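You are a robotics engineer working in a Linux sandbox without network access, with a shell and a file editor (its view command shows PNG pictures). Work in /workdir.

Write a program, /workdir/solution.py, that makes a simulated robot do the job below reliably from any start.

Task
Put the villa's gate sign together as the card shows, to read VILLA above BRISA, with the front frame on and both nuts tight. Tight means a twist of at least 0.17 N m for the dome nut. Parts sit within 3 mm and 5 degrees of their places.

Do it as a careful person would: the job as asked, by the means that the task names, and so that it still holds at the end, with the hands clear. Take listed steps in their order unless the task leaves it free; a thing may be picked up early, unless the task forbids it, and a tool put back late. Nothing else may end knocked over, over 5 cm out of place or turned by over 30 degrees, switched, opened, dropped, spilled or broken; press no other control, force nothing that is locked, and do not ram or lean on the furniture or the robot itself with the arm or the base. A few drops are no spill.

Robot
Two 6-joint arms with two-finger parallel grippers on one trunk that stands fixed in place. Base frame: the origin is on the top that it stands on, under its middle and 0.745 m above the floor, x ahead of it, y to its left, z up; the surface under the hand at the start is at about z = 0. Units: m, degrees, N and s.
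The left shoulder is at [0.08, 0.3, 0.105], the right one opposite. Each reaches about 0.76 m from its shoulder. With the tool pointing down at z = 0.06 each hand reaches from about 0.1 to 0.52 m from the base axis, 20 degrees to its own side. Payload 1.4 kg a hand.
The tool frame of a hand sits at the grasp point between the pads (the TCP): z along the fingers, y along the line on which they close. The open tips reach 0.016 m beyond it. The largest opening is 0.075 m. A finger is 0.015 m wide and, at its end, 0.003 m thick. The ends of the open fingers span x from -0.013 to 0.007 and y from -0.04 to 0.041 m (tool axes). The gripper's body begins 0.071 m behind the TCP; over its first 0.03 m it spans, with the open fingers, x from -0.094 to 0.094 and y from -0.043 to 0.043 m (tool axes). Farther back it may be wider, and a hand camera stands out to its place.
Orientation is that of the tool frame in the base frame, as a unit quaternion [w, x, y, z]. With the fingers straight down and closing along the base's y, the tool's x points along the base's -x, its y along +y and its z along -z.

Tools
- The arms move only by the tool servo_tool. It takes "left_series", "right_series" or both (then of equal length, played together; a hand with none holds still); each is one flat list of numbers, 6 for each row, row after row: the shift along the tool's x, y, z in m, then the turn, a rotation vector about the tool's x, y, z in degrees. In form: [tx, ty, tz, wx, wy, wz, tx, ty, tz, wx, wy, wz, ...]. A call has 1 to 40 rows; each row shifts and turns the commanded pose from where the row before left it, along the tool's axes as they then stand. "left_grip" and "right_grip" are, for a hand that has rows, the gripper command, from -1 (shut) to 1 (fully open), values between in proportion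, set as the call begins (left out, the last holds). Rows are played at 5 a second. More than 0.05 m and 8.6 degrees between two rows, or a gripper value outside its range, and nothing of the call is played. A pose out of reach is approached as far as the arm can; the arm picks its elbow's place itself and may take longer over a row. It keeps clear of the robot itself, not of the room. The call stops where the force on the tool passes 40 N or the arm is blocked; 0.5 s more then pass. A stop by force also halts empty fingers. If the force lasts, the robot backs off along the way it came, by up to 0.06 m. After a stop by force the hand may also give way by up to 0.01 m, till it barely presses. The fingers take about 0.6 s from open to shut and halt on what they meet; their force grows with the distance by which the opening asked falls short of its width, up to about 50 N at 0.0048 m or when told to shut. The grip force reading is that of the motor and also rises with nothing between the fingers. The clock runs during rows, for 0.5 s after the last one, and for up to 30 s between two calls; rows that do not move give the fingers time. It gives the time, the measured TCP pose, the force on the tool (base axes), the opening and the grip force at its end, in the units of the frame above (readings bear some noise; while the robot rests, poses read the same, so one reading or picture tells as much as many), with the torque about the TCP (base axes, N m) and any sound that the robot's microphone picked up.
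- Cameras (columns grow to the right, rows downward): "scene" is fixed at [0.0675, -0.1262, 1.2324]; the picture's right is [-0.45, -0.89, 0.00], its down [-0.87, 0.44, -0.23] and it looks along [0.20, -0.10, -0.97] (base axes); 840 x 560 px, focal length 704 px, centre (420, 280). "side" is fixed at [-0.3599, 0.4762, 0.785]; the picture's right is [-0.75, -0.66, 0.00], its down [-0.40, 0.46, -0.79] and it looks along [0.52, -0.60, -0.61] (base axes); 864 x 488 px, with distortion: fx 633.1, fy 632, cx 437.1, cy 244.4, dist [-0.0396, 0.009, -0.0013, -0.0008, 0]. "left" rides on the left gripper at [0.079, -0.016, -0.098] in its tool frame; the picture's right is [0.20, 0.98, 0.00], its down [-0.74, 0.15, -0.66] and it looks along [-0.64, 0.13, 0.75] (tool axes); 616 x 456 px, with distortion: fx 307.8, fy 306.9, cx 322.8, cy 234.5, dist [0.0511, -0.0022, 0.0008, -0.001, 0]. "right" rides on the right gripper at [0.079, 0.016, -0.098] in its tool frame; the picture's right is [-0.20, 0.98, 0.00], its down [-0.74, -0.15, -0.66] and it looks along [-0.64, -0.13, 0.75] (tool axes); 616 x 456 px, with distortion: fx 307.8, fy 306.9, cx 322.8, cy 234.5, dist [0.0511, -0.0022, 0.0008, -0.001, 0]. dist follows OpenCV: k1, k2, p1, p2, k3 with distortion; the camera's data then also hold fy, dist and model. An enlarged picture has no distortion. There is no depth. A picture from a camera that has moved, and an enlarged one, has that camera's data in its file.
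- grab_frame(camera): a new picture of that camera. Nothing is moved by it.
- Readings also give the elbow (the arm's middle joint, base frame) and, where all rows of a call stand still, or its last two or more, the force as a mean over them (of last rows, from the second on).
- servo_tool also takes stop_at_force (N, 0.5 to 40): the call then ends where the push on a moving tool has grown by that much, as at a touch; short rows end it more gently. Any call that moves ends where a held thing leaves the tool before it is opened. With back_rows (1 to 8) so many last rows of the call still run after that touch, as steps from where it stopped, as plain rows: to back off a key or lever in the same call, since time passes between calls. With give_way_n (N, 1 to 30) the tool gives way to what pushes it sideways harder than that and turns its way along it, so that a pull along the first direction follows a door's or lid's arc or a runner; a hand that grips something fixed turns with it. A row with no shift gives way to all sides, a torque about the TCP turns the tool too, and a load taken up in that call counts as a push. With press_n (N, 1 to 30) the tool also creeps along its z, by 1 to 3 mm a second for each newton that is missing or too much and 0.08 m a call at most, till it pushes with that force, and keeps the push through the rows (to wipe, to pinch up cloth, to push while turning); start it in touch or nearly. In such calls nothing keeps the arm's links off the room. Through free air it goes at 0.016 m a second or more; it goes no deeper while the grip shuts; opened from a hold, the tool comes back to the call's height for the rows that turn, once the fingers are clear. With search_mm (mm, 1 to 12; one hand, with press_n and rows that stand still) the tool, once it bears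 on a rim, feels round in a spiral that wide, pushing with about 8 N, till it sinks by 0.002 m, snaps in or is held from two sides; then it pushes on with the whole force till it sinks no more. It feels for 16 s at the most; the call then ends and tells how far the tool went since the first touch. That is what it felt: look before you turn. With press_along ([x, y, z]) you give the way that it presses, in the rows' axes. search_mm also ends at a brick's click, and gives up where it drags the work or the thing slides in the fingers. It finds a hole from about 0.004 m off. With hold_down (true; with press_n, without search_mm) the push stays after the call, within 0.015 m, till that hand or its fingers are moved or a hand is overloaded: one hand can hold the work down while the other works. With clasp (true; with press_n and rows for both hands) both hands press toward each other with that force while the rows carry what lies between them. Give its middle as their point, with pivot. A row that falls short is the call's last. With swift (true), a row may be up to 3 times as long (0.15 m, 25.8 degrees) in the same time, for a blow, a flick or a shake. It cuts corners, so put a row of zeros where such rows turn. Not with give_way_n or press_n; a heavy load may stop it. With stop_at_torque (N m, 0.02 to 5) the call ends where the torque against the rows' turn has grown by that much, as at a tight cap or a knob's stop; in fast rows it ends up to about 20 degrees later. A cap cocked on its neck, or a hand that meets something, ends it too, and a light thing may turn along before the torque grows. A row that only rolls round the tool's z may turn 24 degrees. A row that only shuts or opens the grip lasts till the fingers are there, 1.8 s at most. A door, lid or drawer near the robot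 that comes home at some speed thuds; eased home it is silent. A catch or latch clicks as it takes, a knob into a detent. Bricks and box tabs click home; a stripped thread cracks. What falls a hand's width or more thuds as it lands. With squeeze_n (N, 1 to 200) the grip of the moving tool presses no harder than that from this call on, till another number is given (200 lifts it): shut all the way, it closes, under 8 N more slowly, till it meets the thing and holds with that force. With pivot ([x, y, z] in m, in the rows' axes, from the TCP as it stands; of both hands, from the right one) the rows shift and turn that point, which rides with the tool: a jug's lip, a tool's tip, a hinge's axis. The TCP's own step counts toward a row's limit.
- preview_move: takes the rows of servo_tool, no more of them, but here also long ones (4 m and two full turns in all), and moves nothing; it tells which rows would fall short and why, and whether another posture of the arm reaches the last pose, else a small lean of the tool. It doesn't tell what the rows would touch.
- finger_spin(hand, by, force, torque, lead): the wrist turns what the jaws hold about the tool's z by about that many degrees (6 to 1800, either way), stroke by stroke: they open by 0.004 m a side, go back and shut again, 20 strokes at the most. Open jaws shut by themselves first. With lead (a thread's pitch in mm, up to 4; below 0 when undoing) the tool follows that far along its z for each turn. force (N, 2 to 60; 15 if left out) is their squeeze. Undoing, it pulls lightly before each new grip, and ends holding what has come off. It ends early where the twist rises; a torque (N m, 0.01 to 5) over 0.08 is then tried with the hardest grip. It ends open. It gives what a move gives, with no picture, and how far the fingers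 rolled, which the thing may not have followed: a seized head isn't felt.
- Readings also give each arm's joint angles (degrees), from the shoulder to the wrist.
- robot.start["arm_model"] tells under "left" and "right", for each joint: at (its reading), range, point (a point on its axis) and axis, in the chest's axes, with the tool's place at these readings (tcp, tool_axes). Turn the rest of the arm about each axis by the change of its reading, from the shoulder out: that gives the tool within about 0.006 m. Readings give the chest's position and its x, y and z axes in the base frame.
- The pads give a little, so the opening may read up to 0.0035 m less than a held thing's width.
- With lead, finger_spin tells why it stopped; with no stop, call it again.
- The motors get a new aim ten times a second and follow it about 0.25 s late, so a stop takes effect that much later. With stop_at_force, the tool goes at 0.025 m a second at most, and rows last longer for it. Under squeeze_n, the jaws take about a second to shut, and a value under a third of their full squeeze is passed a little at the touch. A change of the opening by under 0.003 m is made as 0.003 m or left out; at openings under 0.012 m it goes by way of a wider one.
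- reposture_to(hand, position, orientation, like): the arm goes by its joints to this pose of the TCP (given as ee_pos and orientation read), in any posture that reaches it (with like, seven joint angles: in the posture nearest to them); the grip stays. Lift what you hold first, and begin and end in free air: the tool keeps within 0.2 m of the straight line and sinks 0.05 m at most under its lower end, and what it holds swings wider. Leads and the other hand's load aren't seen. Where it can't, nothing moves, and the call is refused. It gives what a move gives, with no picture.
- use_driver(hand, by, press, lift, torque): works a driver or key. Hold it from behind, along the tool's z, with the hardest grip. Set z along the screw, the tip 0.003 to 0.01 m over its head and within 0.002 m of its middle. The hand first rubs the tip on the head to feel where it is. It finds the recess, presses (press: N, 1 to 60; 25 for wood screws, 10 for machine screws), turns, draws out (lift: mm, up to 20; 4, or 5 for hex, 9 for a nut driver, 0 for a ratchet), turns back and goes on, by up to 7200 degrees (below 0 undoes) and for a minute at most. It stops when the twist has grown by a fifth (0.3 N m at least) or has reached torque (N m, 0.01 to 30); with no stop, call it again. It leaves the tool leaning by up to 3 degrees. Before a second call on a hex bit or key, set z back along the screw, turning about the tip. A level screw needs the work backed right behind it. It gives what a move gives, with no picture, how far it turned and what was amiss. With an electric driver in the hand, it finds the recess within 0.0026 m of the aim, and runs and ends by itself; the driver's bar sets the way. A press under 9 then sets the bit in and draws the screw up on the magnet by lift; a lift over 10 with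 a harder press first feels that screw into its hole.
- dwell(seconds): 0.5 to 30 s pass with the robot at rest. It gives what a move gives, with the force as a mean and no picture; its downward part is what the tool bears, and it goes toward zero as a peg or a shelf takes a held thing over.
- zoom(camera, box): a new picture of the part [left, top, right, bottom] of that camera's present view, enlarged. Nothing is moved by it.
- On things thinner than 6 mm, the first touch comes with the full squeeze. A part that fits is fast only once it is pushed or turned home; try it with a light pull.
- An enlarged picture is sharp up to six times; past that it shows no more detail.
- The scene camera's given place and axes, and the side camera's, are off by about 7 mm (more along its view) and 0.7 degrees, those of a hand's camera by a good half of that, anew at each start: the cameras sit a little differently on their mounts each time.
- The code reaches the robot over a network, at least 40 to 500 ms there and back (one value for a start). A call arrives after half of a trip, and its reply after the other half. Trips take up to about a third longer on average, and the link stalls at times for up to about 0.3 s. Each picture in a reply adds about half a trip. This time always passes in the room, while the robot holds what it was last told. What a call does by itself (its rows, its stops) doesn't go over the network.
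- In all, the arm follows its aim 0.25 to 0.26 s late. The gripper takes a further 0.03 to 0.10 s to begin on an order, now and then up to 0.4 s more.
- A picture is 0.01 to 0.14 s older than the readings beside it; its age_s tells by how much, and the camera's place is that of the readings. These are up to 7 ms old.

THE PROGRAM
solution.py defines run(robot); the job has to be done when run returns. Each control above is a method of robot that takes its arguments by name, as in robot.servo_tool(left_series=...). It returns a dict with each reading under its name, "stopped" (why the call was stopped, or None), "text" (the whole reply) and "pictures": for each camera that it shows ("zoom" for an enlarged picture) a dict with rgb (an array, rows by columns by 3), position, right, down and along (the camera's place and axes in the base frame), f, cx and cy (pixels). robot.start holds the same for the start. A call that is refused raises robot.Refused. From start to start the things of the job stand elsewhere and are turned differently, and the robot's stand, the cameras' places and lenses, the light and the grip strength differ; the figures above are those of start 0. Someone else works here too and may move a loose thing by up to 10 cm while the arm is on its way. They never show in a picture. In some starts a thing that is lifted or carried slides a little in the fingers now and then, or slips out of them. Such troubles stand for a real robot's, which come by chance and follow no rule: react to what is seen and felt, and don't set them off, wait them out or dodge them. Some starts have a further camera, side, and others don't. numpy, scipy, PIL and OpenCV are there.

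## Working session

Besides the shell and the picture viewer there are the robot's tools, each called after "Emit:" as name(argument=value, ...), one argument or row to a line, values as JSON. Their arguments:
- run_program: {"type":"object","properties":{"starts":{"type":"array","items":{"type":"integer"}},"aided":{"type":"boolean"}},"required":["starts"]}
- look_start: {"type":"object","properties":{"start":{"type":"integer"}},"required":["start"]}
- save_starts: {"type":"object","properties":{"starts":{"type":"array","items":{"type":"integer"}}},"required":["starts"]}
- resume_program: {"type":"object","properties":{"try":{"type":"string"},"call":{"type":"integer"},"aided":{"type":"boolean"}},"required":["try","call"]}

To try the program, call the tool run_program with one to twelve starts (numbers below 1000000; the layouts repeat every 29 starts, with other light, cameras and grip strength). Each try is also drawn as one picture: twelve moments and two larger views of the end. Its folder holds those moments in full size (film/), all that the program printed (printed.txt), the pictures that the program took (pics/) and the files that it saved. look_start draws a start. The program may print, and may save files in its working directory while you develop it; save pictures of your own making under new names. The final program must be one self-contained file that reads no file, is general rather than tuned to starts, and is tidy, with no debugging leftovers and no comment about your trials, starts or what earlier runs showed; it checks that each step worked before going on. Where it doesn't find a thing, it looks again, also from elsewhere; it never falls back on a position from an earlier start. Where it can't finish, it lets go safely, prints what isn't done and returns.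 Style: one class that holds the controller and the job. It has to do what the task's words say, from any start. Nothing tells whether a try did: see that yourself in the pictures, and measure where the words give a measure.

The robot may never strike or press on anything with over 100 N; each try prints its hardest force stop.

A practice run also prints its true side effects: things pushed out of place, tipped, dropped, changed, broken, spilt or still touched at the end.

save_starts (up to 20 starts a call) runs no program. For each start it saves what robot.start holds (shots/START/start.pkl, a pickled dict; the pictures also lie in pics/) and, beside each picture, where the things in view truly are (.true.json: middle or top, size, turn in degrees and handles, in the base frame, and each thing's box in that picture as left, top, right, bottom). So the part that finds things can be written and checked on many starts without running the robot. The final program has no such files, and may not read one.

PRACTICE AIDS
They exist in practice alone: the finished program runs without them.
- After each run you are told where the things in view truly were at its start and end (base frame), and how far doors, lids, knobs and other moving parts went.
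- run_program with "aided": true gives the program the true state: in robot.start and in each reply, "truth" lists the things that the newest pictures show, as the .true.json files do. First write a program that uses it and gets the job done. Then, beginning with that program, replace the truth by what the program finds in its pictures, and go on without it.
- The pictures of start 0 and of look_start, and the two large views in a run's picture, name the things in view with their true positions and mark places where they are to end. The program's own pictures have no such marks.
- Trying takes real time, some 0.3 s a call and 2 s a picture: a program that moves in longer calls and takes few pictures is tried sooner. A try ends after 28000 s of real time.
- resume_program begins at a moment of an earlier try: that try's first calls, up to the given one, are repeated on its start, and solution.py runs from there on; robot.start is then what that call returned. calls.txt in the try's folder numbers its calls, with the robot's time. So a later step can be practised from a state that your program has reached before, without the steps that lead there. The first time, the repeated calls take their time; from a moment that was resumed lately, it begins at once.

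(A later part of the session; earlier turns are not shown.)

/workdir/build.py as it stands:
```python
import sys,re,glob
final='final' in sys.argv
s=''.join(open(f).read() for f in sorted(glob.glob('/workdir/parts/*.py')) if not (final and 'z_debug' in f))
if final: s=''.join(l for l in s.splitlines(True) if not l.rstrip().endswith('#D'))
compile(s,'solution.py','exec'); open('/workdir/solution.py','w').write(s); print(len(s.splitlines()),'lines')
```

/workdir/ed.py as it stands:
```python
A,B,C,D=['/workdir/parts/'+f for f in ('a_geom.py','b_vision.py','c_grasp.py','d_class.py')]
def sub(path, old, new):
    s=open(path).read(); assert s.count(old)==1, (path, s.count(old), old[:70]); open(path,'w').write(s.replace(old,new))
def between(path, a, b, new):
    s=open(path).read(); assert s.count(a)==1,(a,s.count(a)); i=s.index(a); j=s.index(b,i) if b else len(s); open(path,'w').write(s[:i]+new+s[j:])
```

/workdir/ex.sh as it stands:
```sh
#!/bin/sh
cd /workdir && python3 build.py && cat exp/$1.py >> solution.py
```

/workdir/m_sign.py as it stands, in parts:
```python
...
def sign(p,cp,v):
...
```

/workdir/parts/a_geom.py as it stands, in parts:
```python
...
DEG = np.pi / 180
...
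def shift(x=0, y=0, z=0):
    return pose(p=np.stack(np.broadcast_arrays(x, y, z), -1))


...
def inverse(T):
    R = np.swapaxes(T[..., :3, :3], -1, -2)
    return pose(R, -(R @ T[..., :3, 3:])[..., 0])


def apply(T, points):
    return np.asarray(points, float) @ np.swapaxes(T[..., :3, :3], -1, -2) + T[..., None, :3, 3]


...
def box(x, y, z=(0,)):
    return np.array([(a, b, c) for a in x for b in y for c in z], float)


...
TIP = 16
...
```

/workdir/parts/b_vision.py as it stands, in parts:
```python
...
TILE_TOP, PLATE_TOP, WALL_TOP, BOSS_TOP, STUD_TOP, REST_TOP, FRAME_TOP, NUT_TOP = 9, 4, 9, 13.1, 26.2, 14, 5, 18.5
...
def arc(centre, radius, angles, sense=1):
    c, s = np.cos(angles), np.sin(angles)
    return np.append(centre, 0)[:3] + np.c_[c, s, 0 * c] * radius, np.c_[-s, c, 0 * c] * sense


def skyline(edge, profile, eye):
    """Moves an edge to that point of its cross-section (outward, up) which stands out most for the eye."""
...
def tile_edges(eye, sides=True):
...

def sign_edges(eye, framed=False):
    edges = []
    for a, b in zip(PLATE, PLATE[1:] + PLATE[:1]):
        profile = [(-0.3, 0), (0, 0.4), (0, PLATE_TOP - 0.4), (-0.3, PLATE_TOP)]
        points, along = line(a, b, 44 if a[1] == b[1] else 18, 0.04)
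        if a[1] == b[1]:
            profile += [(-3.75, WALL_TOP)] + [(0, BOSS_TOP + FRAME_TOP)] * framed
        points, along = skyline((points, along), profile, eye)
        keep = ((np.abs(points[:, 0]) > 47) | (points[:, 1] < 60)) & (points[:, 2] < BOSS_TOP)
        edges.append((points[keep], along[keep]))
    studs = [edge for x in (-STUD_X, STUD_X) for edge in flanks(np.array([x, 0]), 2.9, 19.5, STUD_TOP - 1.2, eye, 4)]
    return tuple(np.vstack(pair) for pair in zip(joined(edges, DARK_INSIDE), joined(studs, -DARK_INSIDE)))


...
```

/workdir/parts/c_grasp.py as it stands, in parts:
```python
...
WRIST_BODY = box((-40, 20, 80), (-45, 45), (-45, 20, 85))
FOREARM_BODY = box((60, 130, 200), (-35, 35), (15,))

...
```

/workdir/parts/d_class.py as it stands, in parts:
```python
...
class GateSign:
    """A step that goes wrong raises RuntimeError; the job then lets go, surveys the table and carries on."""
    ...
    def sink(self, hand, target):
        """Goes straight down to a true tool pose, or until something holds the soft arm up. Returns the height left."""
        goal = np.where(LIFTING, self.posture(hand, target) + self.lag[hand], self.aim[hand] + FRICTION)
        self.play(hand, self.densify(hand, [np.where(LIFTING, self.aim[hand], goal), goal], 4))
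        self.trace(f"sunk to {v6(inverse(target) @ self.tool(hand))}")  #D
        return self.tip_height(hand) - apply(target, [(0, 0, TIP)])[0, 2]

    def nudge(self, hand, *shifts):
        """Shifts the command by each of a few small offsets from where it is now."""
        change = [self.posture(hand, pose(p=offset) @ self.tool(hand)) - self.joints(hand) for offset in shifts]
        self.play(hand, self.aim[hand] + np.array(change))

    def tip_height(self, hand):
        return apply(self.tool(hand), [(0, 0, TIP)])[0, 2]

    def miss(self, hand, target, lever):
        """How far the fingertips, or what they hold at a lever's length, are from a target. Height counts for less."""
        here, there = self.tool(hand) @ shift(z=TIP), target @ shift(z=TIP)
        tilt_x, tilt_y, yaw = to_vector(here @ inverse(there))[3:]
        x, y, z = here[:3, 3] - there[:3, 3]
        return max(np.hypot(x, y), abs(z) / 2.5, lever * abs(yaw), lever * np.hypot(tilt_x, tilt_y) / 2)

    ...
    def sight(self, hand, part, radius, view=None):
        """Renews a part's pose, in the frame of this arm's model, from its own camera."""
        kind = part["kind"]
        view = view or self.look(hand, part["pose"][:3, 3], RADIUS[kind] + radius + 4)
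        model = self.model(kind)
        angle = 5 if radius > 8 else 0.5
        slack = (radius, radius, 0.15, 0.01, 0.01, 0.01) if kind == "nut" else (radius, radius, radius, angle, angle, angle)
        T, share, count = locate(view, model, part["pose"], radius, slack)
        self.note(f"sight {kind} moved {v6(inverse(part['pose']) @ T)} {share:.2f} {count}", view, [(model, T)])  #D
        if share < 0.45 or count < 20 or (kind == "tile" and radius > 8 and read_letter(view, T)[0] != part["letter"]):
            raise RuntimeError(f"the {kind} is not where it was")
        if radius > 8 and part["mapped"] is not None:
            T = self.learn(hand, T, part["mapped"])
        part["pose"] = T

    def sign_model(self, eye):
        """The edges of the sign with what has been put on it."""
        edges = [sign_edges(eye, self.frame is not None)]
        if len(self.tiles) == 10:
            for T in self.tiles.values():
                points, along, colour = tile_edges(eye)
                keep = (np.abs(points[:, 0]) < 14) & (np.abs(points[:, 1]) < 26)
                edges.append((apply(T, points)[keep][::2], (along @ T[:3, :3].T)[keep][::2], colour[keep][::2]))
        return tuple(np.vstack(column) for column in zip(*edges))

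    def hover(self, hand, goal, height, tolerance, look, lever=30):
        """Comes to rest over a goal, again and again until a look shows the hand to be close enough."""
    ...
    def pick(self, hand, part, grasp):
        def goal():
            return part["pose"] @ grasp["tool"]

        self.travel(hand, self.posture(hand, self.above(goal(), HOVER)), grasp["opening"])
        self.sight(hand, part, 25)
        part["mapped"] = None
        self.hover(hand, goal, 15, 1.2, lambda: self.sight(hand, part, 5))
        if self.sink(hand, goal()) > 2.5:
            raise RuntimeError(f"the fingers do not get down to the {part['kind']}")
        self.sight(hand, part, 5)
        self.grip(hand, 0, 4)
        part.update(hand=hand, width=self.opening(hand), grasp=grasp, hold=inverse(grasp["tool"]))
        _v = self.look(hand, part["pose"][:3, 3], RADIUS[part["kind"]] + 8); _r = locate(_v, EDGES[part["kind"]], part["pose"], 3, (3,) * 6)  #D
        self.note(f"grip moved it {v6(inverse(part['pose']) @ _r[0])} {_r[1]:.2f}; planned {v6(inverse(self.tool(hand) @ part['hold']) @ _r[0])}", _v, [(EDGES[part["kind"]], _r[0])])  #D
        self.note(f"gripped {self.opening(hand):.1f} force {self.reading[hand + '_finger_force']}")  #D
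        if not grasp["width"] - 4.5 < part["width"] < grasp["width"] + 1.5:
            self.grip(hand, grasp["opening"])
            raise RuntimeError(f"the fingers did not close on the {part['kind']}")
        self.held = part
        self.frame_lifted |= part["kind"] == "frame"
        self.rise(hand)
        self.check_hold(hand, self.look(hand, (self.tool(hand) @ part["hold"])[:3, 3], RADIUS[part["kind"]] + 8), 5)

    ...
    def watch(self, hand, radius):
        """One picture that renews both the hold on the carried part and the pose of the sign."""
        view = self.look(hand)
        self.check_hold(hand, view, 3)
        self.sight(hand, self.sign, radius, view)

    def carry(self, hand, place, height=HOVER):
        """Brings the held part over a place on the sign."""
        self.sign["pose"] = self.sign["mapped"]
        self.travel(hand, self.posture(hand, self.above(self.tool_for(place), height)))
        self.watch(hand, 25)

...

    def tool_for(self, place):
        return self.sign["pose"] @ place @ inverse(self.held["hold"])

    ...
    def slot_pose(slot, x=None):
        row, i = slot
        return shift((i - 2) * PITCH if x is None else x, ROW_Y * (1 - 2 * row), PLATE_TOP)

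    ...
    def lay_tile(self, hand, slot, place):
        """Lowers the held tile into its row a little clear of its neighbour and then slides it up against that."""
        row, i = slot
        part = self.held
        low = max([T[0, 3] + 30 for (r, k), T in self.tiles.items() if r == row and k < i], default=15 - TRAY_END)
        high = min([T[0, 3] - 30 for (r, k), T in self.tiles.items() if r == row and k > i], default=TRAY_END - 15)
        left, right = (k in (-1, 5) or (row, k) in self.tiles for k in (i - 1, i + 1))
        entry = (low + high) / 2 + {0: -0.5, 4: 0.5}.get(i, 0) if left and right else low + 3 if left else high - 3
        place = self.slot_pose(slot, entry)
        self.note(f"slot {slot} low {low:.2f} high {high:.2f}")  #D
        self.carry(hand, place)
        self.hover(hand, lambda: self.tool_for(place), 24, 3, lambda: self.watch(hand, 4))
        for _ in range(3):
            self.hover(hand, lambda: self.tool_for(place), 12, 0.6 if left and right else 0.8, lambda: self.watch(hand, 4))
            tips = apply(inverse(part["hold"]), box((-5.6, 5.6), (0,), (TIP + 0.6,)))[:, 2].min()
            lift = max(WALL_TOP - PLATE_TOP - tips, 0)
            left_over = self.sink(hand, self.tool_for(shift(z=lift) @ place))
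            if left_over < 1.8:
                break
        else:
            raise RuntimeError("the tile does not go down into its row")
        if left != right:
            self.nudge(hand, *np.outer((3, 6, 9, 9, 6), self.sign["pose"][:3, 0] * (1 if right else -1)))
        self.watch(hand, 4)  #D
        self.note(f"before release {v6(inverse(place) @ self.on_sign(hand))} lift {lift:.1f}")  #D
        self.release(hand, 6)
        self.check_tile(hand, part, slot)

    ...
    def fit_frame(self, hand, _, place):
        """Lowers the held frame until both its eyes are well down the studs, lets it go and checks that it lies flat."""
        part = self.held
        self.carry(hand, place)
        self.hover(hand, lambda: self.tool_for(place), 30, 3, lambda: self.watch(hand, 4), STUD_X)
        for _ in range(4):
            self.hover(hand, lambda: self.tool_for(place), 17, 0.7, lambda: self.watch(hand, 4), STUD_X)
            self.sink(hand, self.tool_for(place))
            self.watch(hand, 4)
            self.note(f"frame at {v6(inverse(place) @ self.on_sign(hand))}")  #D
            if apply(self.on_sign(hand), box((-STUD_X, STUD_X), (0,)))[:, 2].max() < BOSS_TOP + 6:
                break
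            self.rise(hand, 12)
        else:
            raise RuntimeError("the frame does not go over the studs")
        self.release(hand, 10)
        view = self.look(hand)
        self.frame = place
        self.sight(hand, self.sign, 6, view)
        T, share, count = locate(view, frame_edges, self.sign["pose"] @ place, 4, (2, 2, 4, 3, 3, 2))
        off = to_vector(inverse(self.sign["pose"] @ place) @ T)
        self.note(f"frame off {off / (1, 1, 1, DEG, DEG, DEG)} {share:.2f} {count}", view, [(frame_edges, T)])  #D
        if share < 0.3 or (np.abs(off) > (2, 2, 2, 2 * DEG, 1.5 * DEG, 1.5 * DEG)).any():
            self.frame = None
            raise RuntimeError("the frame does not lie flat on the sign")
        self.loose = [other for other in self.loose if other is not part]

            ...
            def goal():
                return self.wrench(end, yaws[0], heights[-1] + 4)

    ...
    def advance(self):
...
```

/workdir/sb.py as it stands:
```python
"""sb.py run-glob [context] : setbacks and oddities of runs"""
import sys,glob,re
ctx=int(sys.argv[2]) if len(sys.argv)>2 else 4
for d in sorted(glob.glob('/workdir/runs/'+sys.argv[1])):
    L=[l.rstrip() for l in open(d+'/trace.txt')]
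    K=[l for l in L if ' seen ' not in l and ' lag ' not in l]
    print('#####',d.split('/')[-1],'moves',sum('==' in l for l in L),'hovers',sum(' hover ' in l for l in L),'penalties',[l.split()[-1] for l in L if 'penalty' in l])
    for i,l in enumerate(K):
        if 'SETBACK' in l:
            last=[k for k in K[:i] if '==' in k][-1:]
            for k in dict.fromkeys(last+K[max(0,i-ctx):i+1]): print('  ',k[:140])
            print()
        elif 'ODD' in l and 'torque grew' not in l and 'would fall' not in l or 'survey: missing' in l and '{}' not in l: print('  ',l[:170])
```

```bash
cd /workdir && cat > e5.py <<'E'
from ed import *
sub(B,'''def sign_edges(eye, framed=False):
    edges = []
''','''def scroll_edges(eye):
    """The outer outlines of the two spirals of round rod."""
    angles, round_rod = np.linspace(335, 505, 16) * DEG, arc((0, 2.74), 3.23, np.linspace(-80, 80, 17) * DEG)[0][:, :2]
    points, along = arc((-24.05, 86.05), 15.37 - 1.04 * (angles[:, None] - np.pi), angles)
    return [skyline((points * (s, 1, 1), along * (1, s, 1)), round_rod, eye) for s in (1, -1)]


def sign_edges(eye, framed=False):
    edges = scroll_edges(eye)
''')
sub(C,'FOREARM_BODY = box((60, 130, 200), (-35, 35), (15,))','FOREARM_BODY = box(np.linspace(0, 210, 8), (-42, 42), (15,))')
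between(D,'''        if len(self.tiles) == 10:
            for T in''','''        return tuple(np.vstack(column)''','''        points, along, colour = tile_edges(eye)
        inner = np.flatnonzero((np.abs(points[:, 0]) < 14) & (np.abs(points[:, 1]) < 26))[::2]
        edges += [(apply(T, points[inner]), along[inner] @ T[:3, :3].T, colour[inner]) for T in self.tiles.values()]
''')
sub(D,'''        slack = (radius, radius, 0.15, 0.01, 0.01, 0.01) if kind == "nut" else (radius, radius, radius, angle, angle, angle)
''','''        slack = (radius, radius, radius, angle, angle, angle)
        if kind == "nut":
            slack = (radius, radius, 0.15, 0.01, 0.01, 0.01)
        elif kind == "sign" and radius < 30:
            slack = (radius, radius, 1.2, 0.5, 0.5, angle)
''')
sub(D,'''        return self.tip_height(hand) - apply(target, [(0, 0, TIP)])[0, 2]
''','''        return self.height_over(hand, target)
''')
sub(D,'''    def miss(self, hand, target, lever):''','''    def height_over(self, hand, target):
        return self.tip_height(hand) - apply(target, [(0, 0, TIP)])[0, 2]

    def miss(self, hand, target, lever):''')
sub(D,'''        if self.sink(hand, goal()) > 2.5:
            raise RuntimeError(f"the fingers do not get down to the {part['kind']}")
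        self.sight(hand, part, 5)
''','''        self.sink(hand, shift(z=4) @ goal())
        self.sight(hand, part, 5)
        self.nudge(hand, (0, 0, -np.clip(self.height_over(hand, goal()), 0, 7)))
        if self.height_over(hand, goal()) > 2.5:
            raise RuntimeError(f"the fingers do not get down to the {part['kind']}")
''')
between(D,'''        entry = (low + high) / 2 +''','''        self.watch(hand, 4)  #D
        self.note(f"before release''','''        if left and right:
            entries = (low + high) / 2 + np.array([0.4, 1.2, -0.4, 1.8, -1]) * (1 if i > 2 else -1)
        else:
            entries = low + np.array([3, 5, 7]) if left else high - np.array([3, 5, 7])
        place = self.slot_pose(slot, entries[0])
        self.note(f"slot {slot} low {low:.2f} high {high:.2f}")  #D
        self.carry(hand, place)
        self.hover(hand, lambda: self.tool_for(place), 24, 3, lambda: self.watch(hand, 4))
        for entry in entries:
            place = self.slot_pose(slot, entry)
            self.hover(hand, lambda: self.tool_for(place), 12, 0.6 if left and right else 0.8, lambda: self.watch(hand, 4))
            lift = max(WALL_TOP - PLATE_TOP - self.tips_over_load(), 0)
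            if self.sink(hand, self.tool_for(shift(z=lift) @ place)) < 1.8:
                break
        else:
            raise RuntimeError("the tile does not go down into its row")
        if left != right:
            push = low - entry - 6 if left else high - entry + 6
            self.nudge(hand, *np.outer((1, 2, 3, 3, 2), self.sign["pose"][:3, 0] * push / 3))
''')
sub(D,'''    def tool_for(self, place):''','''    def tips_over_load(self):
        """How high the fingertips are over the underside of what they hold."""
        return apply(inverse(self.held["hold"]), box((-5.6, 5.6), (0,), (TIP + 0.6,)))[:, 2].min()

    def tool_for(self, place):''')
sub(D,'''            self.sink(hand, self.tool_for(place))
            self.watch(hand, 4)
''','''            self.sink(hand, self.tool_for(shift(z=max(-self.tips_over_load(), 0)) @ place))
            self.watch(hand, 4)
''')
sub(D,'[:, 2].max() < BOSS_TOP + 6:','[:, 2].max() < BOSS_TOP + 8:')
E
python3 e5.py && python3 build.py && cat > t9.py <<'E'
from t6 import *
import pickle
v=[f for f in sorted(glob.glob('runs/025_start5/pics/*_zoom.json'))]
print(len(v), v[100:110])
E
python3 t9.py; time python3 offline.py 0 2 9 14 20 21 28
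```

```text
1593 lines
312 ['runs/025_start5/pics/242_zoom.json', 'runs/025_start5/pics/243_zoom.json', 'runs/025_start5/pics/244_zoom.json', 'runs/025_start5/pics/245_zoom.json', 'runs/025_start5/pics/246_zoom.json', 'runs/025_start5/pics/247_zoom.json', 'runs/025_start5/pics/248_zoom.json', 'runs/025_start5/pics/249_zoom.json', 'runs/025_start5/pics/250_zoom.json', 'runs/025_start5/pics/251_zoom.json']
0 tR1 tR1 tR1 tR9 tR1 tR1 tL11> tR1 tR5 tR9 tR2 fR5 nR1 nR14> nR0 3s
2 tR1 tR1 tR4 tR2 tL5 tR9> tR1 tR3 tL10> tR1 tL19> tR1 tR17> tR1 fR2 nL9> nR0 nL11> nR1 4s
9 tR1 tR11 tR11> tR1 tR2 tR3 tR1 tL13> tR1 tR14 tR4 tL14> tR1 fR2 nR1 nL12> nR1 4s
14 tL2 tR1 tR2 tR2 tL2 tL10> tL1 tR14 tL3 tR13> tR1 tR10> tR1 fR1 nL0 nR1 3s
20 tL1 tL1 tL1 tL1 tL3 tL1 tL10 tL1 tL10 tL3 fR12> fL1 nL0 nL1 2s
21 tL1 tL1 tL2 tL1 tR11> tL2 tL1 tL13 tL13> tL1 tL2 tL9 fR15 nL0 nL1 4s
28 tL7 tL6 tL1 tL1 tL10 tR10> tR2 tR18> tL1 tL2 tR18> tL2 tL16> tL1 fR4 nL0 nL1 4s
real	0m24.668s
user	0m23.877s
sys	0m0.906s
```

```bash
cd /workdir && cat > exp/x11.py <<'E'

def run(robot):
    g = GateSign(robot)
    for _ in range(3):
        g.advance()
        if len(g.tiles) > 3: break
E
./ex.sh x11; echo "/workdir/runs/025_start5 145" > resume.txt; ls runs/025_start5/state01*
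```

```text
1593 lines
runs/025_start5/state0122.pkl
runs/025_start5/state0145.pkl
```

Emit:
resume_program(
  try="025_start5",
  call=145,
)

```text
start 5: the program ran to its end; ended at 234 s after 30 calls; force stops 0; side effects: none; picture: runs/029_start5/film.png
truly, at the start (base frame, m): letter tile middle [0.279, -0.27, 0.005], turned -21.0 degrees; letter tile middle [0.336, 0.254, 0.005], turned 39.0 degrees; letter tile middle [0.191, -0.119, 0.005], turned -79.0 degrees; letter tile middle [0.171, -0.022, 0.005], turned -65.0 degrees; letter tile middle [0.533, -0.054, 0.005], turned -157.0 degrees; letter tile middle [0.192, 0.443, 0.005], turned 46.0 degrees; letter tile middle [0.049, -0.13, 0.005], turned -22.0 degrees; letter tile middle [0.22, -0.362, 0.005], turned 22.0 degrees; letter tile middle [0.527, 0.399, 0.005], turned 101.0 degrees; letter tile middle [0.531, 0.15, 0.005], turned 25.0 degrees; front frame middle [0.462, -0.269, 0.017], turned -80.0 degrees; dome nut middle [0.469, 0.118, 0.009], turned 0.0 degrees; dome nut middle [0.436, 0.3, 0.009], turned -45.0 degrees; frame rest middle [0.462, -0.269, 0.007], turned -80.0 degrees; clay flower pot middle [0.405, -0.47, 0.038], turned -90.0 degrees; clay flower pot middle [0.435, 0.55, 0.043], turned -90.0 degrees
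truly, at the end (base frame, m): letter tile middle [0.279, -0.27, 0.005], turned -21.0 degrees; letter tile middle [0.336, 0.254, 0.005], turned 39.0 degrees; letter tile middle [0.354, 0.049, 0.009], turned -90.0 degrees; letter tile middle [0.354, 0.019, 0.009], turned -90.0 degrees; letter tile middle [0.533, -0.054, 0.005], turned -157.0 degrees; letter tile middle [0.286, 0.111, 0.009], turned -90.0 degrees; letter tile middle [0.049, -0.13, 0.005], turned -22.0 degrees; letter tile middle [0.22, -0.362, 0.005], turned 22.0 degrees; letter tile middle [0.527, 0.399, 0.005], turned 101.0 degrees; letter tile middle [0.354, -0.011, 0.009], turned -90.0 degrees; front frame middle [0.462, -0.269, 0.017], turned -80.0 degrees; dome nut middle [0.469, 0.118, 0.009], turned 0.0 degrees; dome nut middle [0.436, 0.3, 0.009], turned -45.0 degrees; sign back middle [0.334, 0.05, 0.013], turned -90.0 degrees; frame rest middle [0.462, -0.269, 0.007], turned -80.0 degrees; sign card middle [0.714, 0.114, 0.133], turned -90.0 degrees
```

```bash
cd /workdir && grep -v " lag " runs/029_start5/trace.txt | cut -c1-150 | tail -32; python3 build.py; rm -f resume.txt
```

```text
146 191s == tile L at [ 190. -111.    0.  -79.] left cost 2.1 grasp 58 0.4 to (0, 2)
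146 191s routes left [-72.  40.  63.  69.  93.   7.] worst 0
147 191s routes left [-72.  40.  63.  69.  93.   7.] worst 0
151 202s [112] sight tile moved [ 2.56 -1.19  0.25 -0.   -0.09  0.07] 0.90 88
153 206s [113] sight tile moved [ 0.09 -0.21 -0.05 -0.21 -0.07 -0.22] 0.86 84
153 206s hover 15: miss 0.72 [ 0.45  0.32 -1.41 -0.1  -0.23 -0.33]
154 208s sunk to [ 1.14  0.54 -0.2  -0.19 -0.16 -0.33]
155 208s [114] sight tile moved [ 0.02  0.4   0.21 -0.02 -0.07 -0.13] 0.88 86
158 211s [115] grip moved it [ 0.06  0.35 -0.11  0.23  0.12  0.12] 0.95; planned [ 1.11  0.06  0.26 -0.04 -0.02 -0.37]
158 211s gripped 56.7 force 52.0
160 214s [117] hold tile changed [ 1.04  0.02  0.31 -0.1  -0.01 -0.41] 0.83 65
160 214s slot (0, 2) low -61.20 high 1.03
160 214s routes left [-42.  26.  84.  65.  97.  48.] worst 0
163 218s [119] hold tile changed [-0.32 -0.06  0.42 -0.33  0.39 -0.23] 0.86 66
163 218s [120] sight sign moved [ 0.11  1.42 -0.12  0.26  0.28 -0.08] 0.90 107
165 221s [121] hold tile changed [ 0.17  0.03 -0.04  0.16 -0.36  0.11] 0.84 65
165 221s [122] sight sign moved [ 0.2   0.13  0.18 -0.01 -0.09  0.08] 0.89 140
165 221s hover 24: miss 1.85 [ 1.82 -0.79  0.89 -0.03 -0.36 -0.19]
167 223s [123] hold tile changed [-0.16 -0.02  0.08  0.08  0.23  0.02] 0.83 64
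167 223s [124] sight sign moved [-0.13 -0.2  -0.25  0.03  0.   -0.05] 0.87 149
167 223s hover 12: miss 1.04 [ 0.72 -0.52 -1.32 -0.    0.1  -0.09]
169 225s [125] hold tile changed [ 0.16  0.04 -0.16 -0.08 -0.08 -0.06] 0.91 70
169 225s [126] sight sign moved [ 0.06 -0.01  0.01  0.03 -0.05  0.06] 0.90 154
169 225s hover 12: miss 0.91 [ 0.54 -0.63 -0.81  0.05 -0.01  0.19]
170 227s sunk to [ 0.67  0.36 -1.32  0.05 -0.01  0.19]
172 229s [127] hold tile changed [ 0.08  0.    0.05  0.17 -0.44  0.07] 0.78 59
172 229s [128] sight sign moved [ 0.31 -0.05 -0.19  0.27 -0.11 -0.01] 0.89 155
172 229s before release [ 2.51  0.12  0.96 -0.36  0.24 -0.05] lift 1.3
175 234s [130] sight sign moved [-1.34  1.07  0.53 -0.28  0.08  0.11] 0.89 155
175 234s [131] tile (0, 2) off [ 0.76  0.1   0.28 -0.24  0.19  0.27] 0.96 69
175 234s tile (0, 4) off [-0.24  0.35  0.53 -0.1   0.23  0.06] 0.89 64
175 234s tile (0, 3) off [0.05 0.32 0.57 0.03 0.25 0.32] 0.89 64
1593 lines
```

Emit:
run_program(
  starts=[9,14,20,27],
)

```text
start 9: the program ran to its end; ended at 1681 s after 809 calls; force stops 0; side effects: none; picture: runs/030_start9/film.png
truly, at the start (base frame, m): letter tile middle [0.221, -0.378, 0.005], turned -15.0 degrees; letter tile middle [0.565, 0.211, 0.005], turned -46.0 degrees; letter tile middle [0.517, -0.328, 0.005], turned 123.0 degrees; letter tile middle [0.161, 0.23, 0.005], turned 128.0 degrees; letter tile middle [0.204, -0.484, 0.005], turned 33.0 degrees; letter tile middle [0.378, 0.148, 0.005], turned -8.0 degrees; letter tile middle [0.495, -0.127, 0.005], turned -143.0 degrees; letter tile middle [0.314, -0.454, 0.005], turned -79.0 degrees; letter tile middle [0.339, 0.038, 0.005], turned -130.0 degrees; letter tile middle [0.182, 0.076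, 0.005], turned 129.0 degrees; front frame middle [0.498, -0.45, 0.017], turned -93.0 degrees; dome nut middle [0.524, 0.048, 0.009], turned 60.0 degrees; dome nut middle [0.434, 0.005, 0.009], turned -26.0 degrees; clay flower pot middle [0.435, 0.35, 0.043], turned -90.0 degrees; sign back middle [0.334, -0.15, 0.013], turned -90.0 degrees; frame rest middle [0.498, -0.45, 0.007], turned -93.0 degrees
truly, at the end (base frame, m): letter tile middle [0.354, -0.089, 0.008], turned -90.0 degrees; letter tile middle [0.354, -0.121, 0.008], turned -90.0 degrees; letter tile middle [0.353, -0.181, 0.008], turned -90.0 degrees; letter tile middle [0.354, -0.151, 0.008], turned -90.0 degrees; letter tile middle [0.286, -0.211, 0.008], turned -91.0 degrees; letter tile middle [0.287, -0.089, 0.008], turned -90.0 degrees; letter tile middle [0.287, -0.121, 0.008], turned -90.0 degrees; letter tile middle [0.286, -0.151, 0.008], turned -91.0 degrees; letter tile middle [0.286, -0.181, 0.008], turned -91.0 degrees; letter tile middle [0.353, -0.211, 0.008], turned -90.0 degrees; front frame middle [0.32, -0.151, 0.015], turned -91.0 degrees; dome nut middle [0.32, -0.05, 0.027], turned 166.0 degrees; dome nut middle [0.319, -0.25, 0.027], turned 147.0 degrees
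Setback: a tile does not lie flat in its place
Setback: the nut is not where it was
The sign is together and both nuts are tight.

start 14: the program ran to its end; ended at 1913 s after 1148 calls; force stops 0; side effects: none; picture: runs/030_start14/film.png
truly, at the start (base frame, m): letter tile middle [0.38, -0.15, 0.005], turned 92.0 degrees; letter tile middle [0.271, 0.38, 0.005], turned -95.0 degrees; letter tile middle [0.444, -0.047, 0.005], turned 69.0 degrees; letter tile middle [0.365, -0.048, 0.005], turned -91.0 degrees; letter tile middle [0.079, -0.018, 0.005], turned 176.0 degrees; letter tile middle [0.005, 0.106, 0.005], turned -157.0 degrees; letter tile middle [0.462, -0.122, 0.005], turned -66.0 degrees; letter tile middle [0.153, -0.347, 0.005], turned -145.0 degrees; letter tile middle [0.432, 0.093, 0.005], turned 40.0 degrees; letter tile middle [0.274, 0.293, 0.005], turned 159.0 degrees; front frame middle [0.384, -0.299, 0.017], turned -83.0 degrees; dome nut middle [0.396, 0.024, 0.009], turned -61.0 degrees; dome nut middle [0.342, 0.196, 0.009], turned 116.0 degrees; frame rest middle [0.384, -0.299, 0.007], turned -83.0 degrees; clay flower pot middle [0.335, 0.5, 0.043], turned -90.0 degrees; clay flower pot middle [0.305, -0.52, 0.038], turned -90.0 degrees
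truly, at the end (base frame, m): letter tile middle [0.254, 0.061, 0.009], turned -90.0 degrees; letter tile middle [0.186, -0.001, 0.009], turned -90.0 degrees; letter tile middle [0.253, -0.001, 0.009], turned -90.0 degrees; letter tile middle [0.254, -0.031, 0.009], turned -90.0 degrees; letter tile middle [0.187, -0.061, 0.009], turned -90.0 degrees; letter tile middle [0.186, 0.06, 0.009], turned -90.0 degrees; letter tile middle [0.186, 0.029, 0.009], turned -90.0 degrees; letter tile middle [0.153, -0.347, 0.005], turned -145.0 degrees; letter tile middle [0.187, -0.031, 0.009], turned -90.0 degrees; letter tile middle [0.253, -0.061, 0.009], turned -90.0 degrees; front frame middle [0.384, -0.299, 0.017], turned -83.0 degrees; dome nut middle [0.396, 0.024, 0.009], turned -61.0 degrees; dome nut middle [0.342, 0.196, 0.009], turned 116.0 degrees
Setback: the tile has slid in the fingers
Setback: the tile is not where it was
Setback: the left arm was stopped: stopped in row 10 (left hand): the held thing left the tool; the commanded pose is now the measured one
Setback: the right arm was stopped: right hand out of reach, approached as far as the arm can
Setback: not found: I
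Setback: not found: I
Setback: not found: I
Setback: not found: I
Setback: not found: I
Setback: not found: I
Setback: not found: I
Not done: 1 tiles, the frame, 2 nuts

start 20: the program ran to its end; ended at 1357 s after 862 calls; force stops 0; side effects: none; picture: runs/030_start20/film.png
truly, at the start (base frame, m): letter tile middle [0.327, -0.06, 0.005], turned 153.0 degrees; letter tile middle [0.157, 0.291, 0.005], turned -175.0 degrees; letter tile middle [0.265, -0.142, 0.005], turned 1.0 degrees; letter tile middle [0.277, 0.485, 0.005], turned -10.0 degrees; letter tile middle [0.222, -0.045, 0.005], turned -104.0 degrees; letter tile middle [0.385, 0.51, 0.005], turned 53.0 degrees; letter tile middle [0.102, 0.115, 0.005], turned -132.0 degrees; letter tile middle [0.151, 0.198, 0.005], turned -118.0 degrees; letter tile middle [0.488, 0.35, 0.005], turned 97.0 degrees; letter tile middle [0.079, 0.491, 0.005], turned 129.0 degrees; front frame middle [0.482, -0.057, 0.017], turned -79.0 degrees; dome nut middle [0.495, 0.264, 0.009], turned -40.0 degrees; dome nut middle [0.45, 0.411, 0.009], turned -106.0 degrees; clay flower pot middle [0.405, -0.27, 0.038], turned -90.0 degrees; sign back middle [0.334, 0.25, 0.013], turned -90.0 degrees; frame rest middle [0.482, -0.057, 0.007], turned -79.0 degrees
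truly, at the end (base frame, m): letter tile middle [0.353, 0.311, 0.008], turned -90.0 degrees; letter tile middle [0.286, 0.25, 0.009], turned -90.0 degrees; letter tile middle [0.354, 0.249, 0.009], turned -90.0 degrees; letter tile middle [0.353, 0.219, 0.009], turned -90.0 degrees; letter tile middle [0.353, 0.189, 0.009], turned -90.0 degrees; letter tile middle [0.286, 0.311, 0.008], turned -90.0 degrees; letter tile middle [0.286, 0.281, 0.008], turned -90.0 degrees; letter tile middle [0.353, 0.279, 0.008], turned -90.0 degrees; letter tile middle [0.286, 0.219, 0.009], turned -90.0 degrees; letter tile middle [0.286, 0.189, 0.009], turned -90.0 degrees; front frame middle [0.32, 0.25, 0.015], turned -90.0 degrees; dome nut middle [0.32, 0.35, 0.027], turned 160.0 degrees; dome nut middle [0.462, 0.359, 0.012], turned -161.0 degrees
Setback: the left arm was stopped: stopped in row 10 (left hand): the held thing left the tool; the commanded pose is now the measured one
Setback: the nut is not where it was
Setback: the nut is not where it was
Setback: not found: nut
Setback: the nut is not where it was
Setback: the nut is not where it was
Setback: the nut is not where it was
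Setback: not found: nut
Setback: the nut is not where it was
Setback: not found: nut
Not done: 1 nuts

start 27: the program ran to its end; ended at 1365 s after 704 calls; force stops 0; side effects: none; picture: runs/030_start27/film.png
truly, at the start (base frame, m): letter tile middle [0.371, -0.327, 0.005], turned 119.0 degrees; letter tile middle [0.494, -0.006, 0.005], turned -96.0 degrees; letter tile middle [0.276, -0.205, 0.005], turned 26.0 degrees; letter tile middle [0.255, 0.378, 0.005], turned -94.0 degrees; letter tile middle [0.139, 0.105, 0.005], turned -8.0 degrees; letter tile middle [0.438, 0.45, 0.005], turned -28.0 degrees; letter tile middle [0.199, -0.172, 0.005], turned -135.0 degrees; letter tile middle [0.366, -0.185, 0.005], turned 155.0 degrees; letter tile middle [0.511, 0.065, 0.005], turned 86.0 degrees; letter tile middle [0.484, 0.227, 0.005], turned 18.0 degrees; front frame middle [0.543, -0.234, 0.017], turned -95.0 degrees; dome nut middle [0.485, 0.114, 0.009], turned -71.0 degrees; dome nut middle [0.345, 0.274, 0.009], turned -123.0 degrees; clay flower pot middle [0.405, -0.47, 0.038], turned -90.0 degrees; frame rest middle [0.543, -0.234, 0.007], turned -95.0 degrees; clay flower pot middle [0.435, 0.55, 0.043], turned -90.0 degrees
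truly, at the end (base frame, m): letter tile middle [0.353, 0.111, 0.008], turned -90.0 degrees; letter tile middle [0.353, 0.079, 0.008], turned -90.0 degrees; letter tile middle [0.353, 0.049, 0.008], turned -90.0 degrees; letter tile middle [0.353, 0.019, 0.008], turned -90.0 degrees; letter tile middle [0.286, -0.011, 0.008], turned -90.0 degrees; letter tile middle [0.286, 0.111, 0.008], turned -90.0 degrees; letter tile middle [0.286, 0.079, 0.008], turned -90.0 degrees; letter tile middle [0.286, 0.049, 0.008], turned -90.0 degrees; letter tile middle [0.286, 0.019, 0.008], turned -90.0 degrees; letter tile middle [0.353, -0.011, 0.008], turned -90.0 degrees; front frame middle [0.319, 0.051, 0.015], turned 90.0 degrees; dome nut middle [0.32, -0.05, 0.027], turned -120.0 degrees; dome nut middle [0.319, 0.15, 0.027], turned 27.0 degrees
Setback: the sign is not where it was
Setback: the tile is not where it was
The sign is together and both nuts are tight.
```

```bash
cd /workdir && python3 sb.py '030_start14' 7 | head -70
```

```text
##### 030_start14 moves 19 hovers 43 penalties ['10']
   95 127s [47] survey: missing {'I': 1}
   169 257s == tile S at [435.  84.   0.  40.] left cost 2.5 grasp 58 0.4 to (1, 3)
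   177 269s [97] sight tile moved [ 0.58  0.02 -0.09  0.05  0.02 -0.01] 0.86 84
   180 272s [98] grip moved it [-0.19  0.05  0.43  0.17  0.25  0.21] 0.87; planned [-0.02  0.05  3.27  0.01  0.09 -0.01]
   180 272s gripped 56.9 force 51.5
   182 276s [100] hold tile changed [-0.09  0.02  3.32 -0.05  0.14 -0.01] 0.80 60
   182 276s slot (1, 3) low -61.20 high 29.67
   182 276s routes left [-68.  20.  94.  63.  92.  24.] worst 0
   185 283s [102] hold tile changed [-0.35 -0.05  0.42 -0.11  0.54 -0.15] 0.97 72
   185 283s SETBACK the tile has slid in the fingers

   271 412s [136] survey: missing {'I': 1}
   271 412s == tile S at [403. 115.   0. -30.] left cost 2.2 grasp 58 0.0 to (1, 3)
   264 405s routes right [45.  0. 90. 85. 90.  0.] worst 0
   271 412s [136] survey: missing {'I': 1}
   271 412s routes right [-142.   15.   72.   82.   90.    0.] worst 0
   273 423s routes left [-27.  40.  65.  79.  89.   4.] worst 0
   274 423s routes left [-27.  40.  65.  79.  89.   4.] worst 0
   277 432s [138] sight tile moved [-37.04  10.27  41.73  -0.5    0.19  -1.64] 0.05 5
   277 432s SETBACK the tile is not where it was

   356 546s [172] survey: missing {'I': 1}
   398 618s ODD {} stopped in row 10 (left hand): the held thing left the tool; the commanded pose is now the measured one
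   386 600s == tile I at [275. 370.   0. -95.] left cost 10.7 grasp 30 0.5 to [255. 175. -30.]
   392 609s [196] sight tile moved [-0.34  0.55 -0.07 -0.06  0.12  0.05] 0.82 80
   392 609s hover 15: miss 0.45 [-0.35 -0.29  0.68  0.36 -0.   -0.05]
   393 612s sunk to [-0.31 -0.54  0.69  0.37  0.11 -0.17]
   394 612s [197] sight tile moved [-0.17  0.   -0.13  0.04  0.11  0.1 ] 0.82 80
   397 615s [198] grip moved it [ 0.44 -0.23  0.15 -0.16 -0.39 -0.01] 0.81; planned [ 0.08 -0.91 -0.04 -0.24  0.18  0.04]
   397 615s gripped 28.8 force 52.0
   398 618s ODD {} stopped in row 10 (left hand): the held thing left the tool; the commanded pose is now the measured one
   398 618s SETBACK the left arm was stopped: stopped in row 10 (left hand): the held thing left the tool; the commanded pose is now the measur

   481 744s [230] survey: missing {'I': 1}
   576 903s ODD {'right hand out of reach, approached as far as the arm can': "row 1 (row 1: the arm would meet the robot's body; short by 0.007 m and 0.0 degrees)"} None
   567 890s == tile B at [   9.   99.    0. -158.] right cost 15.3 grasp 58 1.8 to [ 225. -185.  150.]
   568 890s routes right [85. 43. 61. 84. 77. 61.] worst 8706
   571 896s [289] sight tile moved [ 2.35 -1.44  1.5  -0.6  -0.46  0.05] 0.99 97
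   573 899s [290] sight tile moved [-0.18 -0.07 -0.37  0.08 -0.03 -0.07] 0.95 93
   573 899s hover 15: miss 0.68 [ 0.5  -0.4   0.26 -0.14  0.1   0.12]
   574 902s sunk to [ 2.15 -0.43 -5.49 -0.19 -0.04 -0.12]
   575 902s [291] sight tile moved [-0.13 -0.37 -0.18  0.05  0.05  0.09] 0.98 96
   576 903s ODD {'right hand out of reach, approached as far as the arm can': "row 1 (row 1: the arm would meet the robot's body; short by 0.00
   576 903s SETBACK the right arm was stopped: right hand out of reach, approached as far as the arm can

   577 904s ODD {'right hand out of reach, approached as far as the arm can': "row 1 (row 1: the arm would meet the robot's body; short by 0.005 m and 0.0 degrees)"} None
   645 1016s [313] survey: missing {'I': 1}
   779 1235s == tile L at [ 346. -126.    0.  120.] right cost 1.2 grasp 58 0.0 to (0, 2)
   804 1275s [418] sight sign moved [ 0.36 -0.24 -0.28  0.05 -0.07 -0.03] 0.90 234
   804 1275s before release [ 3.55 -0.1   0.45  0.06 -0.47 -0.06] lift 1.1
   807 1280s [420] sight sign moved [-0.07  0.22  0.28 -0.09  0.18 -0.1 ] 0.93 254
   807 1280s [421] tile (0, 2) off [ 0.6  -0.18 -0.22  0.18 -0.28  0.11] 0.96 69
   807 1280s tile (0, 0) off [-0.72  0.51 -0.46  0.31 -0.45 -0.58] 0.96 69
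   807 1280s tile (0, 4) off [ 0.04 -0.12 -0.19 -0.32 -0.02 -0.02] 0.97 58
   807 1280s tile (0, 3) off [ 0.35  0.42 -0.27 -0.16  0.   -0.  ] 0.97 70
   807 1280s SETBACK not found: I

   864 1383s [435] survey: missing {'I': 1}
   779 1235s == tile L at [ 346. -126.    0.  120.] right cost 1.2 grasp 58 0.0 to (0, 2)
   843 1348s routes left [142.  15.  72.  82.  90.   0.] worst 0
   845 1358s routes right [-115.    0.   90.   85.   90.    0.] worst 0
   848 1361s routes right [-75.   0.  90.  85.  90.   0.] worst 0
   851 1366s routes right [-35.   0.  90.  85.  90.   0.] worst 0
   854 1372s routes right [ 5.  0. 90. 85. 90.  0.] worst 0
   859 1377s routes right [45.  0. 90. 85. 90.  0.] worst 0
   864 1383s [435] survey: missing {'I': 1}
   864 1383s SETBACK not found: I

   919 1486s [445] survey: missing {'I': 1}
```

```bash
cd /workdir && python3 sb.py '030_start20' 5 | head -80
```

```text
##### 030_start20 moves 30 hovers 80 penalties ['inf', 'inf', '10', 'inf', 'inf', 'inf']
   469 648s ODD {} stopped in row 10 (left hand): the held thing left the tool; the commanded pose is now the measured one
   455 630s == nut None at [453. 400.   0.   0.] left cost 0.1 grasp 25.5 0.0 to -1
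   464 642s sunk to [-0.79  0.63  1.34  0.13 -0.21  0.07]
   465 642s [326] sight nut moved [-0.3  -0.05  0.17 -0.    0.   -0.  ] 0.57 39
   468 645s [327] grip moved it [-0.07 -0.48 -0.67 -1.67 -1.01  0.16] 0.84; planned [ 0.01  0.11  1.8  -1.57 -1.27  0.23]
   468 645s gripped 22.7 force 49.6
   469 648s ODD {} stopped in row 10 (left hand): the held thing left the tool; the commanded pose is now the measured one
   469 648s SETBACK the left arm was stopped: stopped in row 10 (left hand): the held thing left the tool; the commanded pose is now the measur

   489 680s == nut None at [469. 343.   0.   0.] left cost 0.1 grasp 25.5 0.0 to -1
   489 680s routes right [-142.   15.   72.   82.   90.    0.] worst 0
   491 685s routes left [ 1. 28. 84. 65. 90. 90.] worst 0
   492 685s routes left [ 1. 28. 84. 65. 90. 90.] worst 0
   495 693s [337] sight nut moved [-0.46 -0.2  -0.85  0.   -0.   -0.  ] 0.29 20
   495 693s SETBACK the nut is not where it was

   502 702s == nut None at [469. 343.   0.   0.] left cost 0.1 grasp 25.5 0.0 to -1
   502 702s [342] survey: missing {}
   502 702s routes left [ 14.  28.  84.  66.  90. -92.] worst 0
   503 702s routes left [ 14.  28.  84.  66.  90. -92.] worst 0
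   506 712s [344] sight nut moved [-1.21  4.22  5.1   0.   -0.   -0.  ] 0.41 28
   506 712s SETBACK the nut is not where it was

   560 793s [353] survey: missing {'nut': 1}
   560 793s == nut None at [498. 253.   0.  -0.] left cost 0.2 grasp 25.5 0.0 to -1
   700 1101s tighten J6 -74.1 t6 0.29 - 0.00 M [-0.07, 0.07, 0.32] F [-0.6, -0.3, 0.1] sign [323.23 239.62 -90.05]
   701 1101s [407] sight sign moved [ 0.08  0.08  0.13  0.14 -0.1  -0.03] 0.75 98
   702 1102s tighten J6 -72.2 t6 0.42 - 0.00 M [-0.11, 0.05, 0.38] F [0.8, 0.1, -0.2] sign [323.31 239.54 -90.08]
   703 1102s [408] sight sign moved [-0.   -0.22 -0.02  0.02 -0.   -0.1 ] 0.75 97
   704 1104s tighten J6 -70.6 t6 0.44 - 0.00 M [-0.05, 0.06, 0.46] F [-0.3, -0.8, -0.5] sign [323.09 239.55 -90.18]
   706 1108s SETBACK not found: nut

   711 1114s == nut None at [469. 343.   0.  -0.] left cost 0.2 grasp 25.5 0.0 to 1
   711 1114s [412] survey: missing {}
   711 1114s routes left [ 1. 30. 80. 67. 90. 75.] worst 0
   712 1114s routes left [ 1. 30. 80. 67. 90. 75.] worst 0
   715 1124s [414] sight nut moved [ 0.41  0.21  0.03 -0.    0.    0.  ] 0.26 18
   715 1124s SETBACK the nut is not where it was

   720 1133s == nut None at [469. 343.   0.   0.] left cost 0.2 grasp 25.5 0.0 to 1
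   720 1133s [418] survey: missing {}
   720 1133s routes left [ 14.  30.  80.  67.  90. -77.] worst 0
   721 1133s routes left [ 14.  30.  80.  67.  90. -77.] worst 0
   724 1142s [420] sight nut moved [-0.9   4.26  4.27  0.   -0.   -0.  ] 0.41 28
   724 1142s SETBACK the nut is not where it was

   735 1160s == nut None at [469. 343.   0.   0.] left cost 0.2 grasp 25.5 0.0 to 1
   735 1160s routes right [-142.   15.   72.   82.   90.    0.] worst 0
   737 1165s routes left [ 2. 33. 76. 68. 90. 61.] worst 0
   738 1165s routes left [ 2. 33. 76. 68. 90. 61.] worst 0
   741 1171s [427] sight nut moved [1.18 0.77 0.04 0.   0.   0.  ] 0.34 23
   741 1171s SETBACK the nut is not where it was

   795 1252s [435] survey: missing {'nut': 1}
   735 1160s == nut None at [469. 343.   0.   0.] left cost 0.2 grasp 25.5 0.0 to 1
   784 1240s routes right [-35.   0.  90.  85.  90.   0.] worst 0
   787 1244s routes right [ 5.  0. 90. 85. 90.  0.] worst 0
   788 1244s ODD {'right hand would fall short': 'row 16 (row 16: joint 4 at its end (1 is at the shoulder); short by 0.012 m and 3.0 degree'} 
   792 1248s routes right [45.  0. 90. 85. 90.  0.] worst 0
   795 1252s [435] survey: missing {'nut': 1}
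   795 1252s SETBACK not found: nut

   800 1260s == nut None at [469. 343.   0.   0.] left cost 0.2 grasp 25.5 0.0 to 1
   800 1260s [439] survey: missing {}
   800 1260s routes left [ 13.  33.  76.  68.  90. -63.] worst 0
   801 1260s routes left [ 13.  33.  76.  68.  90. -63.] worst 0
   804 1269s [441] sight nut moved [-0.65  7.09 -0.01  0.   -0.    0.  ] 0.32 22
   804 1269s SETBACK the nut is not where it was

   860 1348s [449] survey: missing {'nut': 1}
   800 1260s == nut None at [469. 343.   0.   0.] left cost 0.2 grasp 25.5 0.0 to 1
   851 1340s routes right [ 5.  0. 90. 85. 90.  0.] worst 0
   852 1340s ODD {'right hand would fall short': 'row 16 (row 16: joint 4 at its end (1 is at the shoulder); short by 0.012 m and 3.0 degree'} 
   856 1344s routes right [45.  0. 90. 85. 90.  0.] worst 0
   857 1344s ODD {'right hand would fall short': 'row 16 (row 16: joint 4 at its end (1 is at the shoulder); short by 0.011 m and 3.0 degree'} 
   860 1348s [449] survey: missing {'nut': 1}
   860 1348s SETBACK not found: nut
```

```bash
cd /workdir && python3 sb.py '030_start9' 7 | head -40;  python3 sb.py '030_start27' 5 | head -40
```

```text
##### 030_start9 moves 25 hovers 73 penalties ['inf', 'inf']
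   145 244s == tile R at [ 514. -127.    0. -143.] right cost 2.8 grasp 58 0.4 to (1, 1)
   167 279s hover 12: miss 0.64 [ 0.    0.64  0.   -0.21 -0.15  0.11]
   168 281s sunk to [ 0.31  1.51 -0.2  -0.3  -0.23 -0.05]
   170 283s [122] hold tile changed [ 0.02 -0.01  0.03 -0.02 -0.04  0.03] 0.97 72
   170 283s [123] sight sign moved [ 0.42 -0.16 -0.12  0.06 -0.04  0.06] 0.80 108
   170 283s before release [ 3.23 -0.96  3.52 -0.39  1.03  0.07] lift 4.0
   173 288s [125] sight sign moved [ 0.38  0.12  0.19  0.03  0.06 -0.04] 0.92 158
   173 288s [126] tile (1, 1) off [ 1.15 -3.88  1.76 -3.16 -0.25  0.03] 0.94 68
   173 288s SETBACK a tile does not lie flat in its place

   657 1264s == nut None at [544.  49.   0.  -0.] left cost 13.7 grasp 25.5 2.8 to [315.  25. 120.]
   654 1257s [398] sight sign moved [ 0.2   0.02 -0.24 -0.07 -0.19 -0.05] 0.81 101
   655 1259s tighten J6 -60.4 t6 0.44 - 0.03 M [-0.06, -0.05, 0.45] F [-0.1, 0.8, -0.4] sign [ 339.57 -149.08  -90.63]
   657 1264s routes right [-142.   15.   72.   82.   90.    0.] worst 0
   659 1273s routes left [ -16.   57.   40.   80.  110. -107.] worst 0
   660 1273s routes left [ -16.   57.   40.   80.  110. -107.] worst 0
   664 1285s [400] sight nut moved [-1.03 -0.79 -0.04  0.   -0.   -0.  ] 0.43 29
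   664 1285s SETBACK the nut is not where it was

##### 030_start27 moves 19 hovers 64 penalties []
   58 87s == tile A at [472. 206.   0.  18.] left cost 2.2 grasp 58 0.4 to (0, 4)
   58 87s [42] tile (1, 4) off [-0.07  0.24 -1.03  0.15 -0.18  0.02] 0.94 68
   58 87s routes right [-142.   15.   72.   82.   90.    0.] worst 0
   61 98s routes left [-43.  28.  78.  74.  90. -43.] worst 0
   64 107s [44] sight sign moved [-16.25   5.7   -1.35   0.66   1.26   2.75] 0.43 85
   64 107s SETBACK the sign is not where it was

   272 426s == tile I at [482. -25.   0. -96.] right cost 9.3 grasp 58 4.0 to (0, 1)
   272 426s tile (0, 3) off [ 0.28  0.1  -0.83 -0.31 -0.08  0.13] 0.99 71
   272 426s routes right [ 31.  46.  53.  62.  71. -50.] worst 0
   273 426s routes right [ 31.  46.  53.  62.  71. -50.] worst 0
   276 430s [202] sight tile moved [-21.6  -17.69  20.53   0.16  -1.48   1.01] 0.05 4
   276 430s SETBACK the tile is not where it was
```

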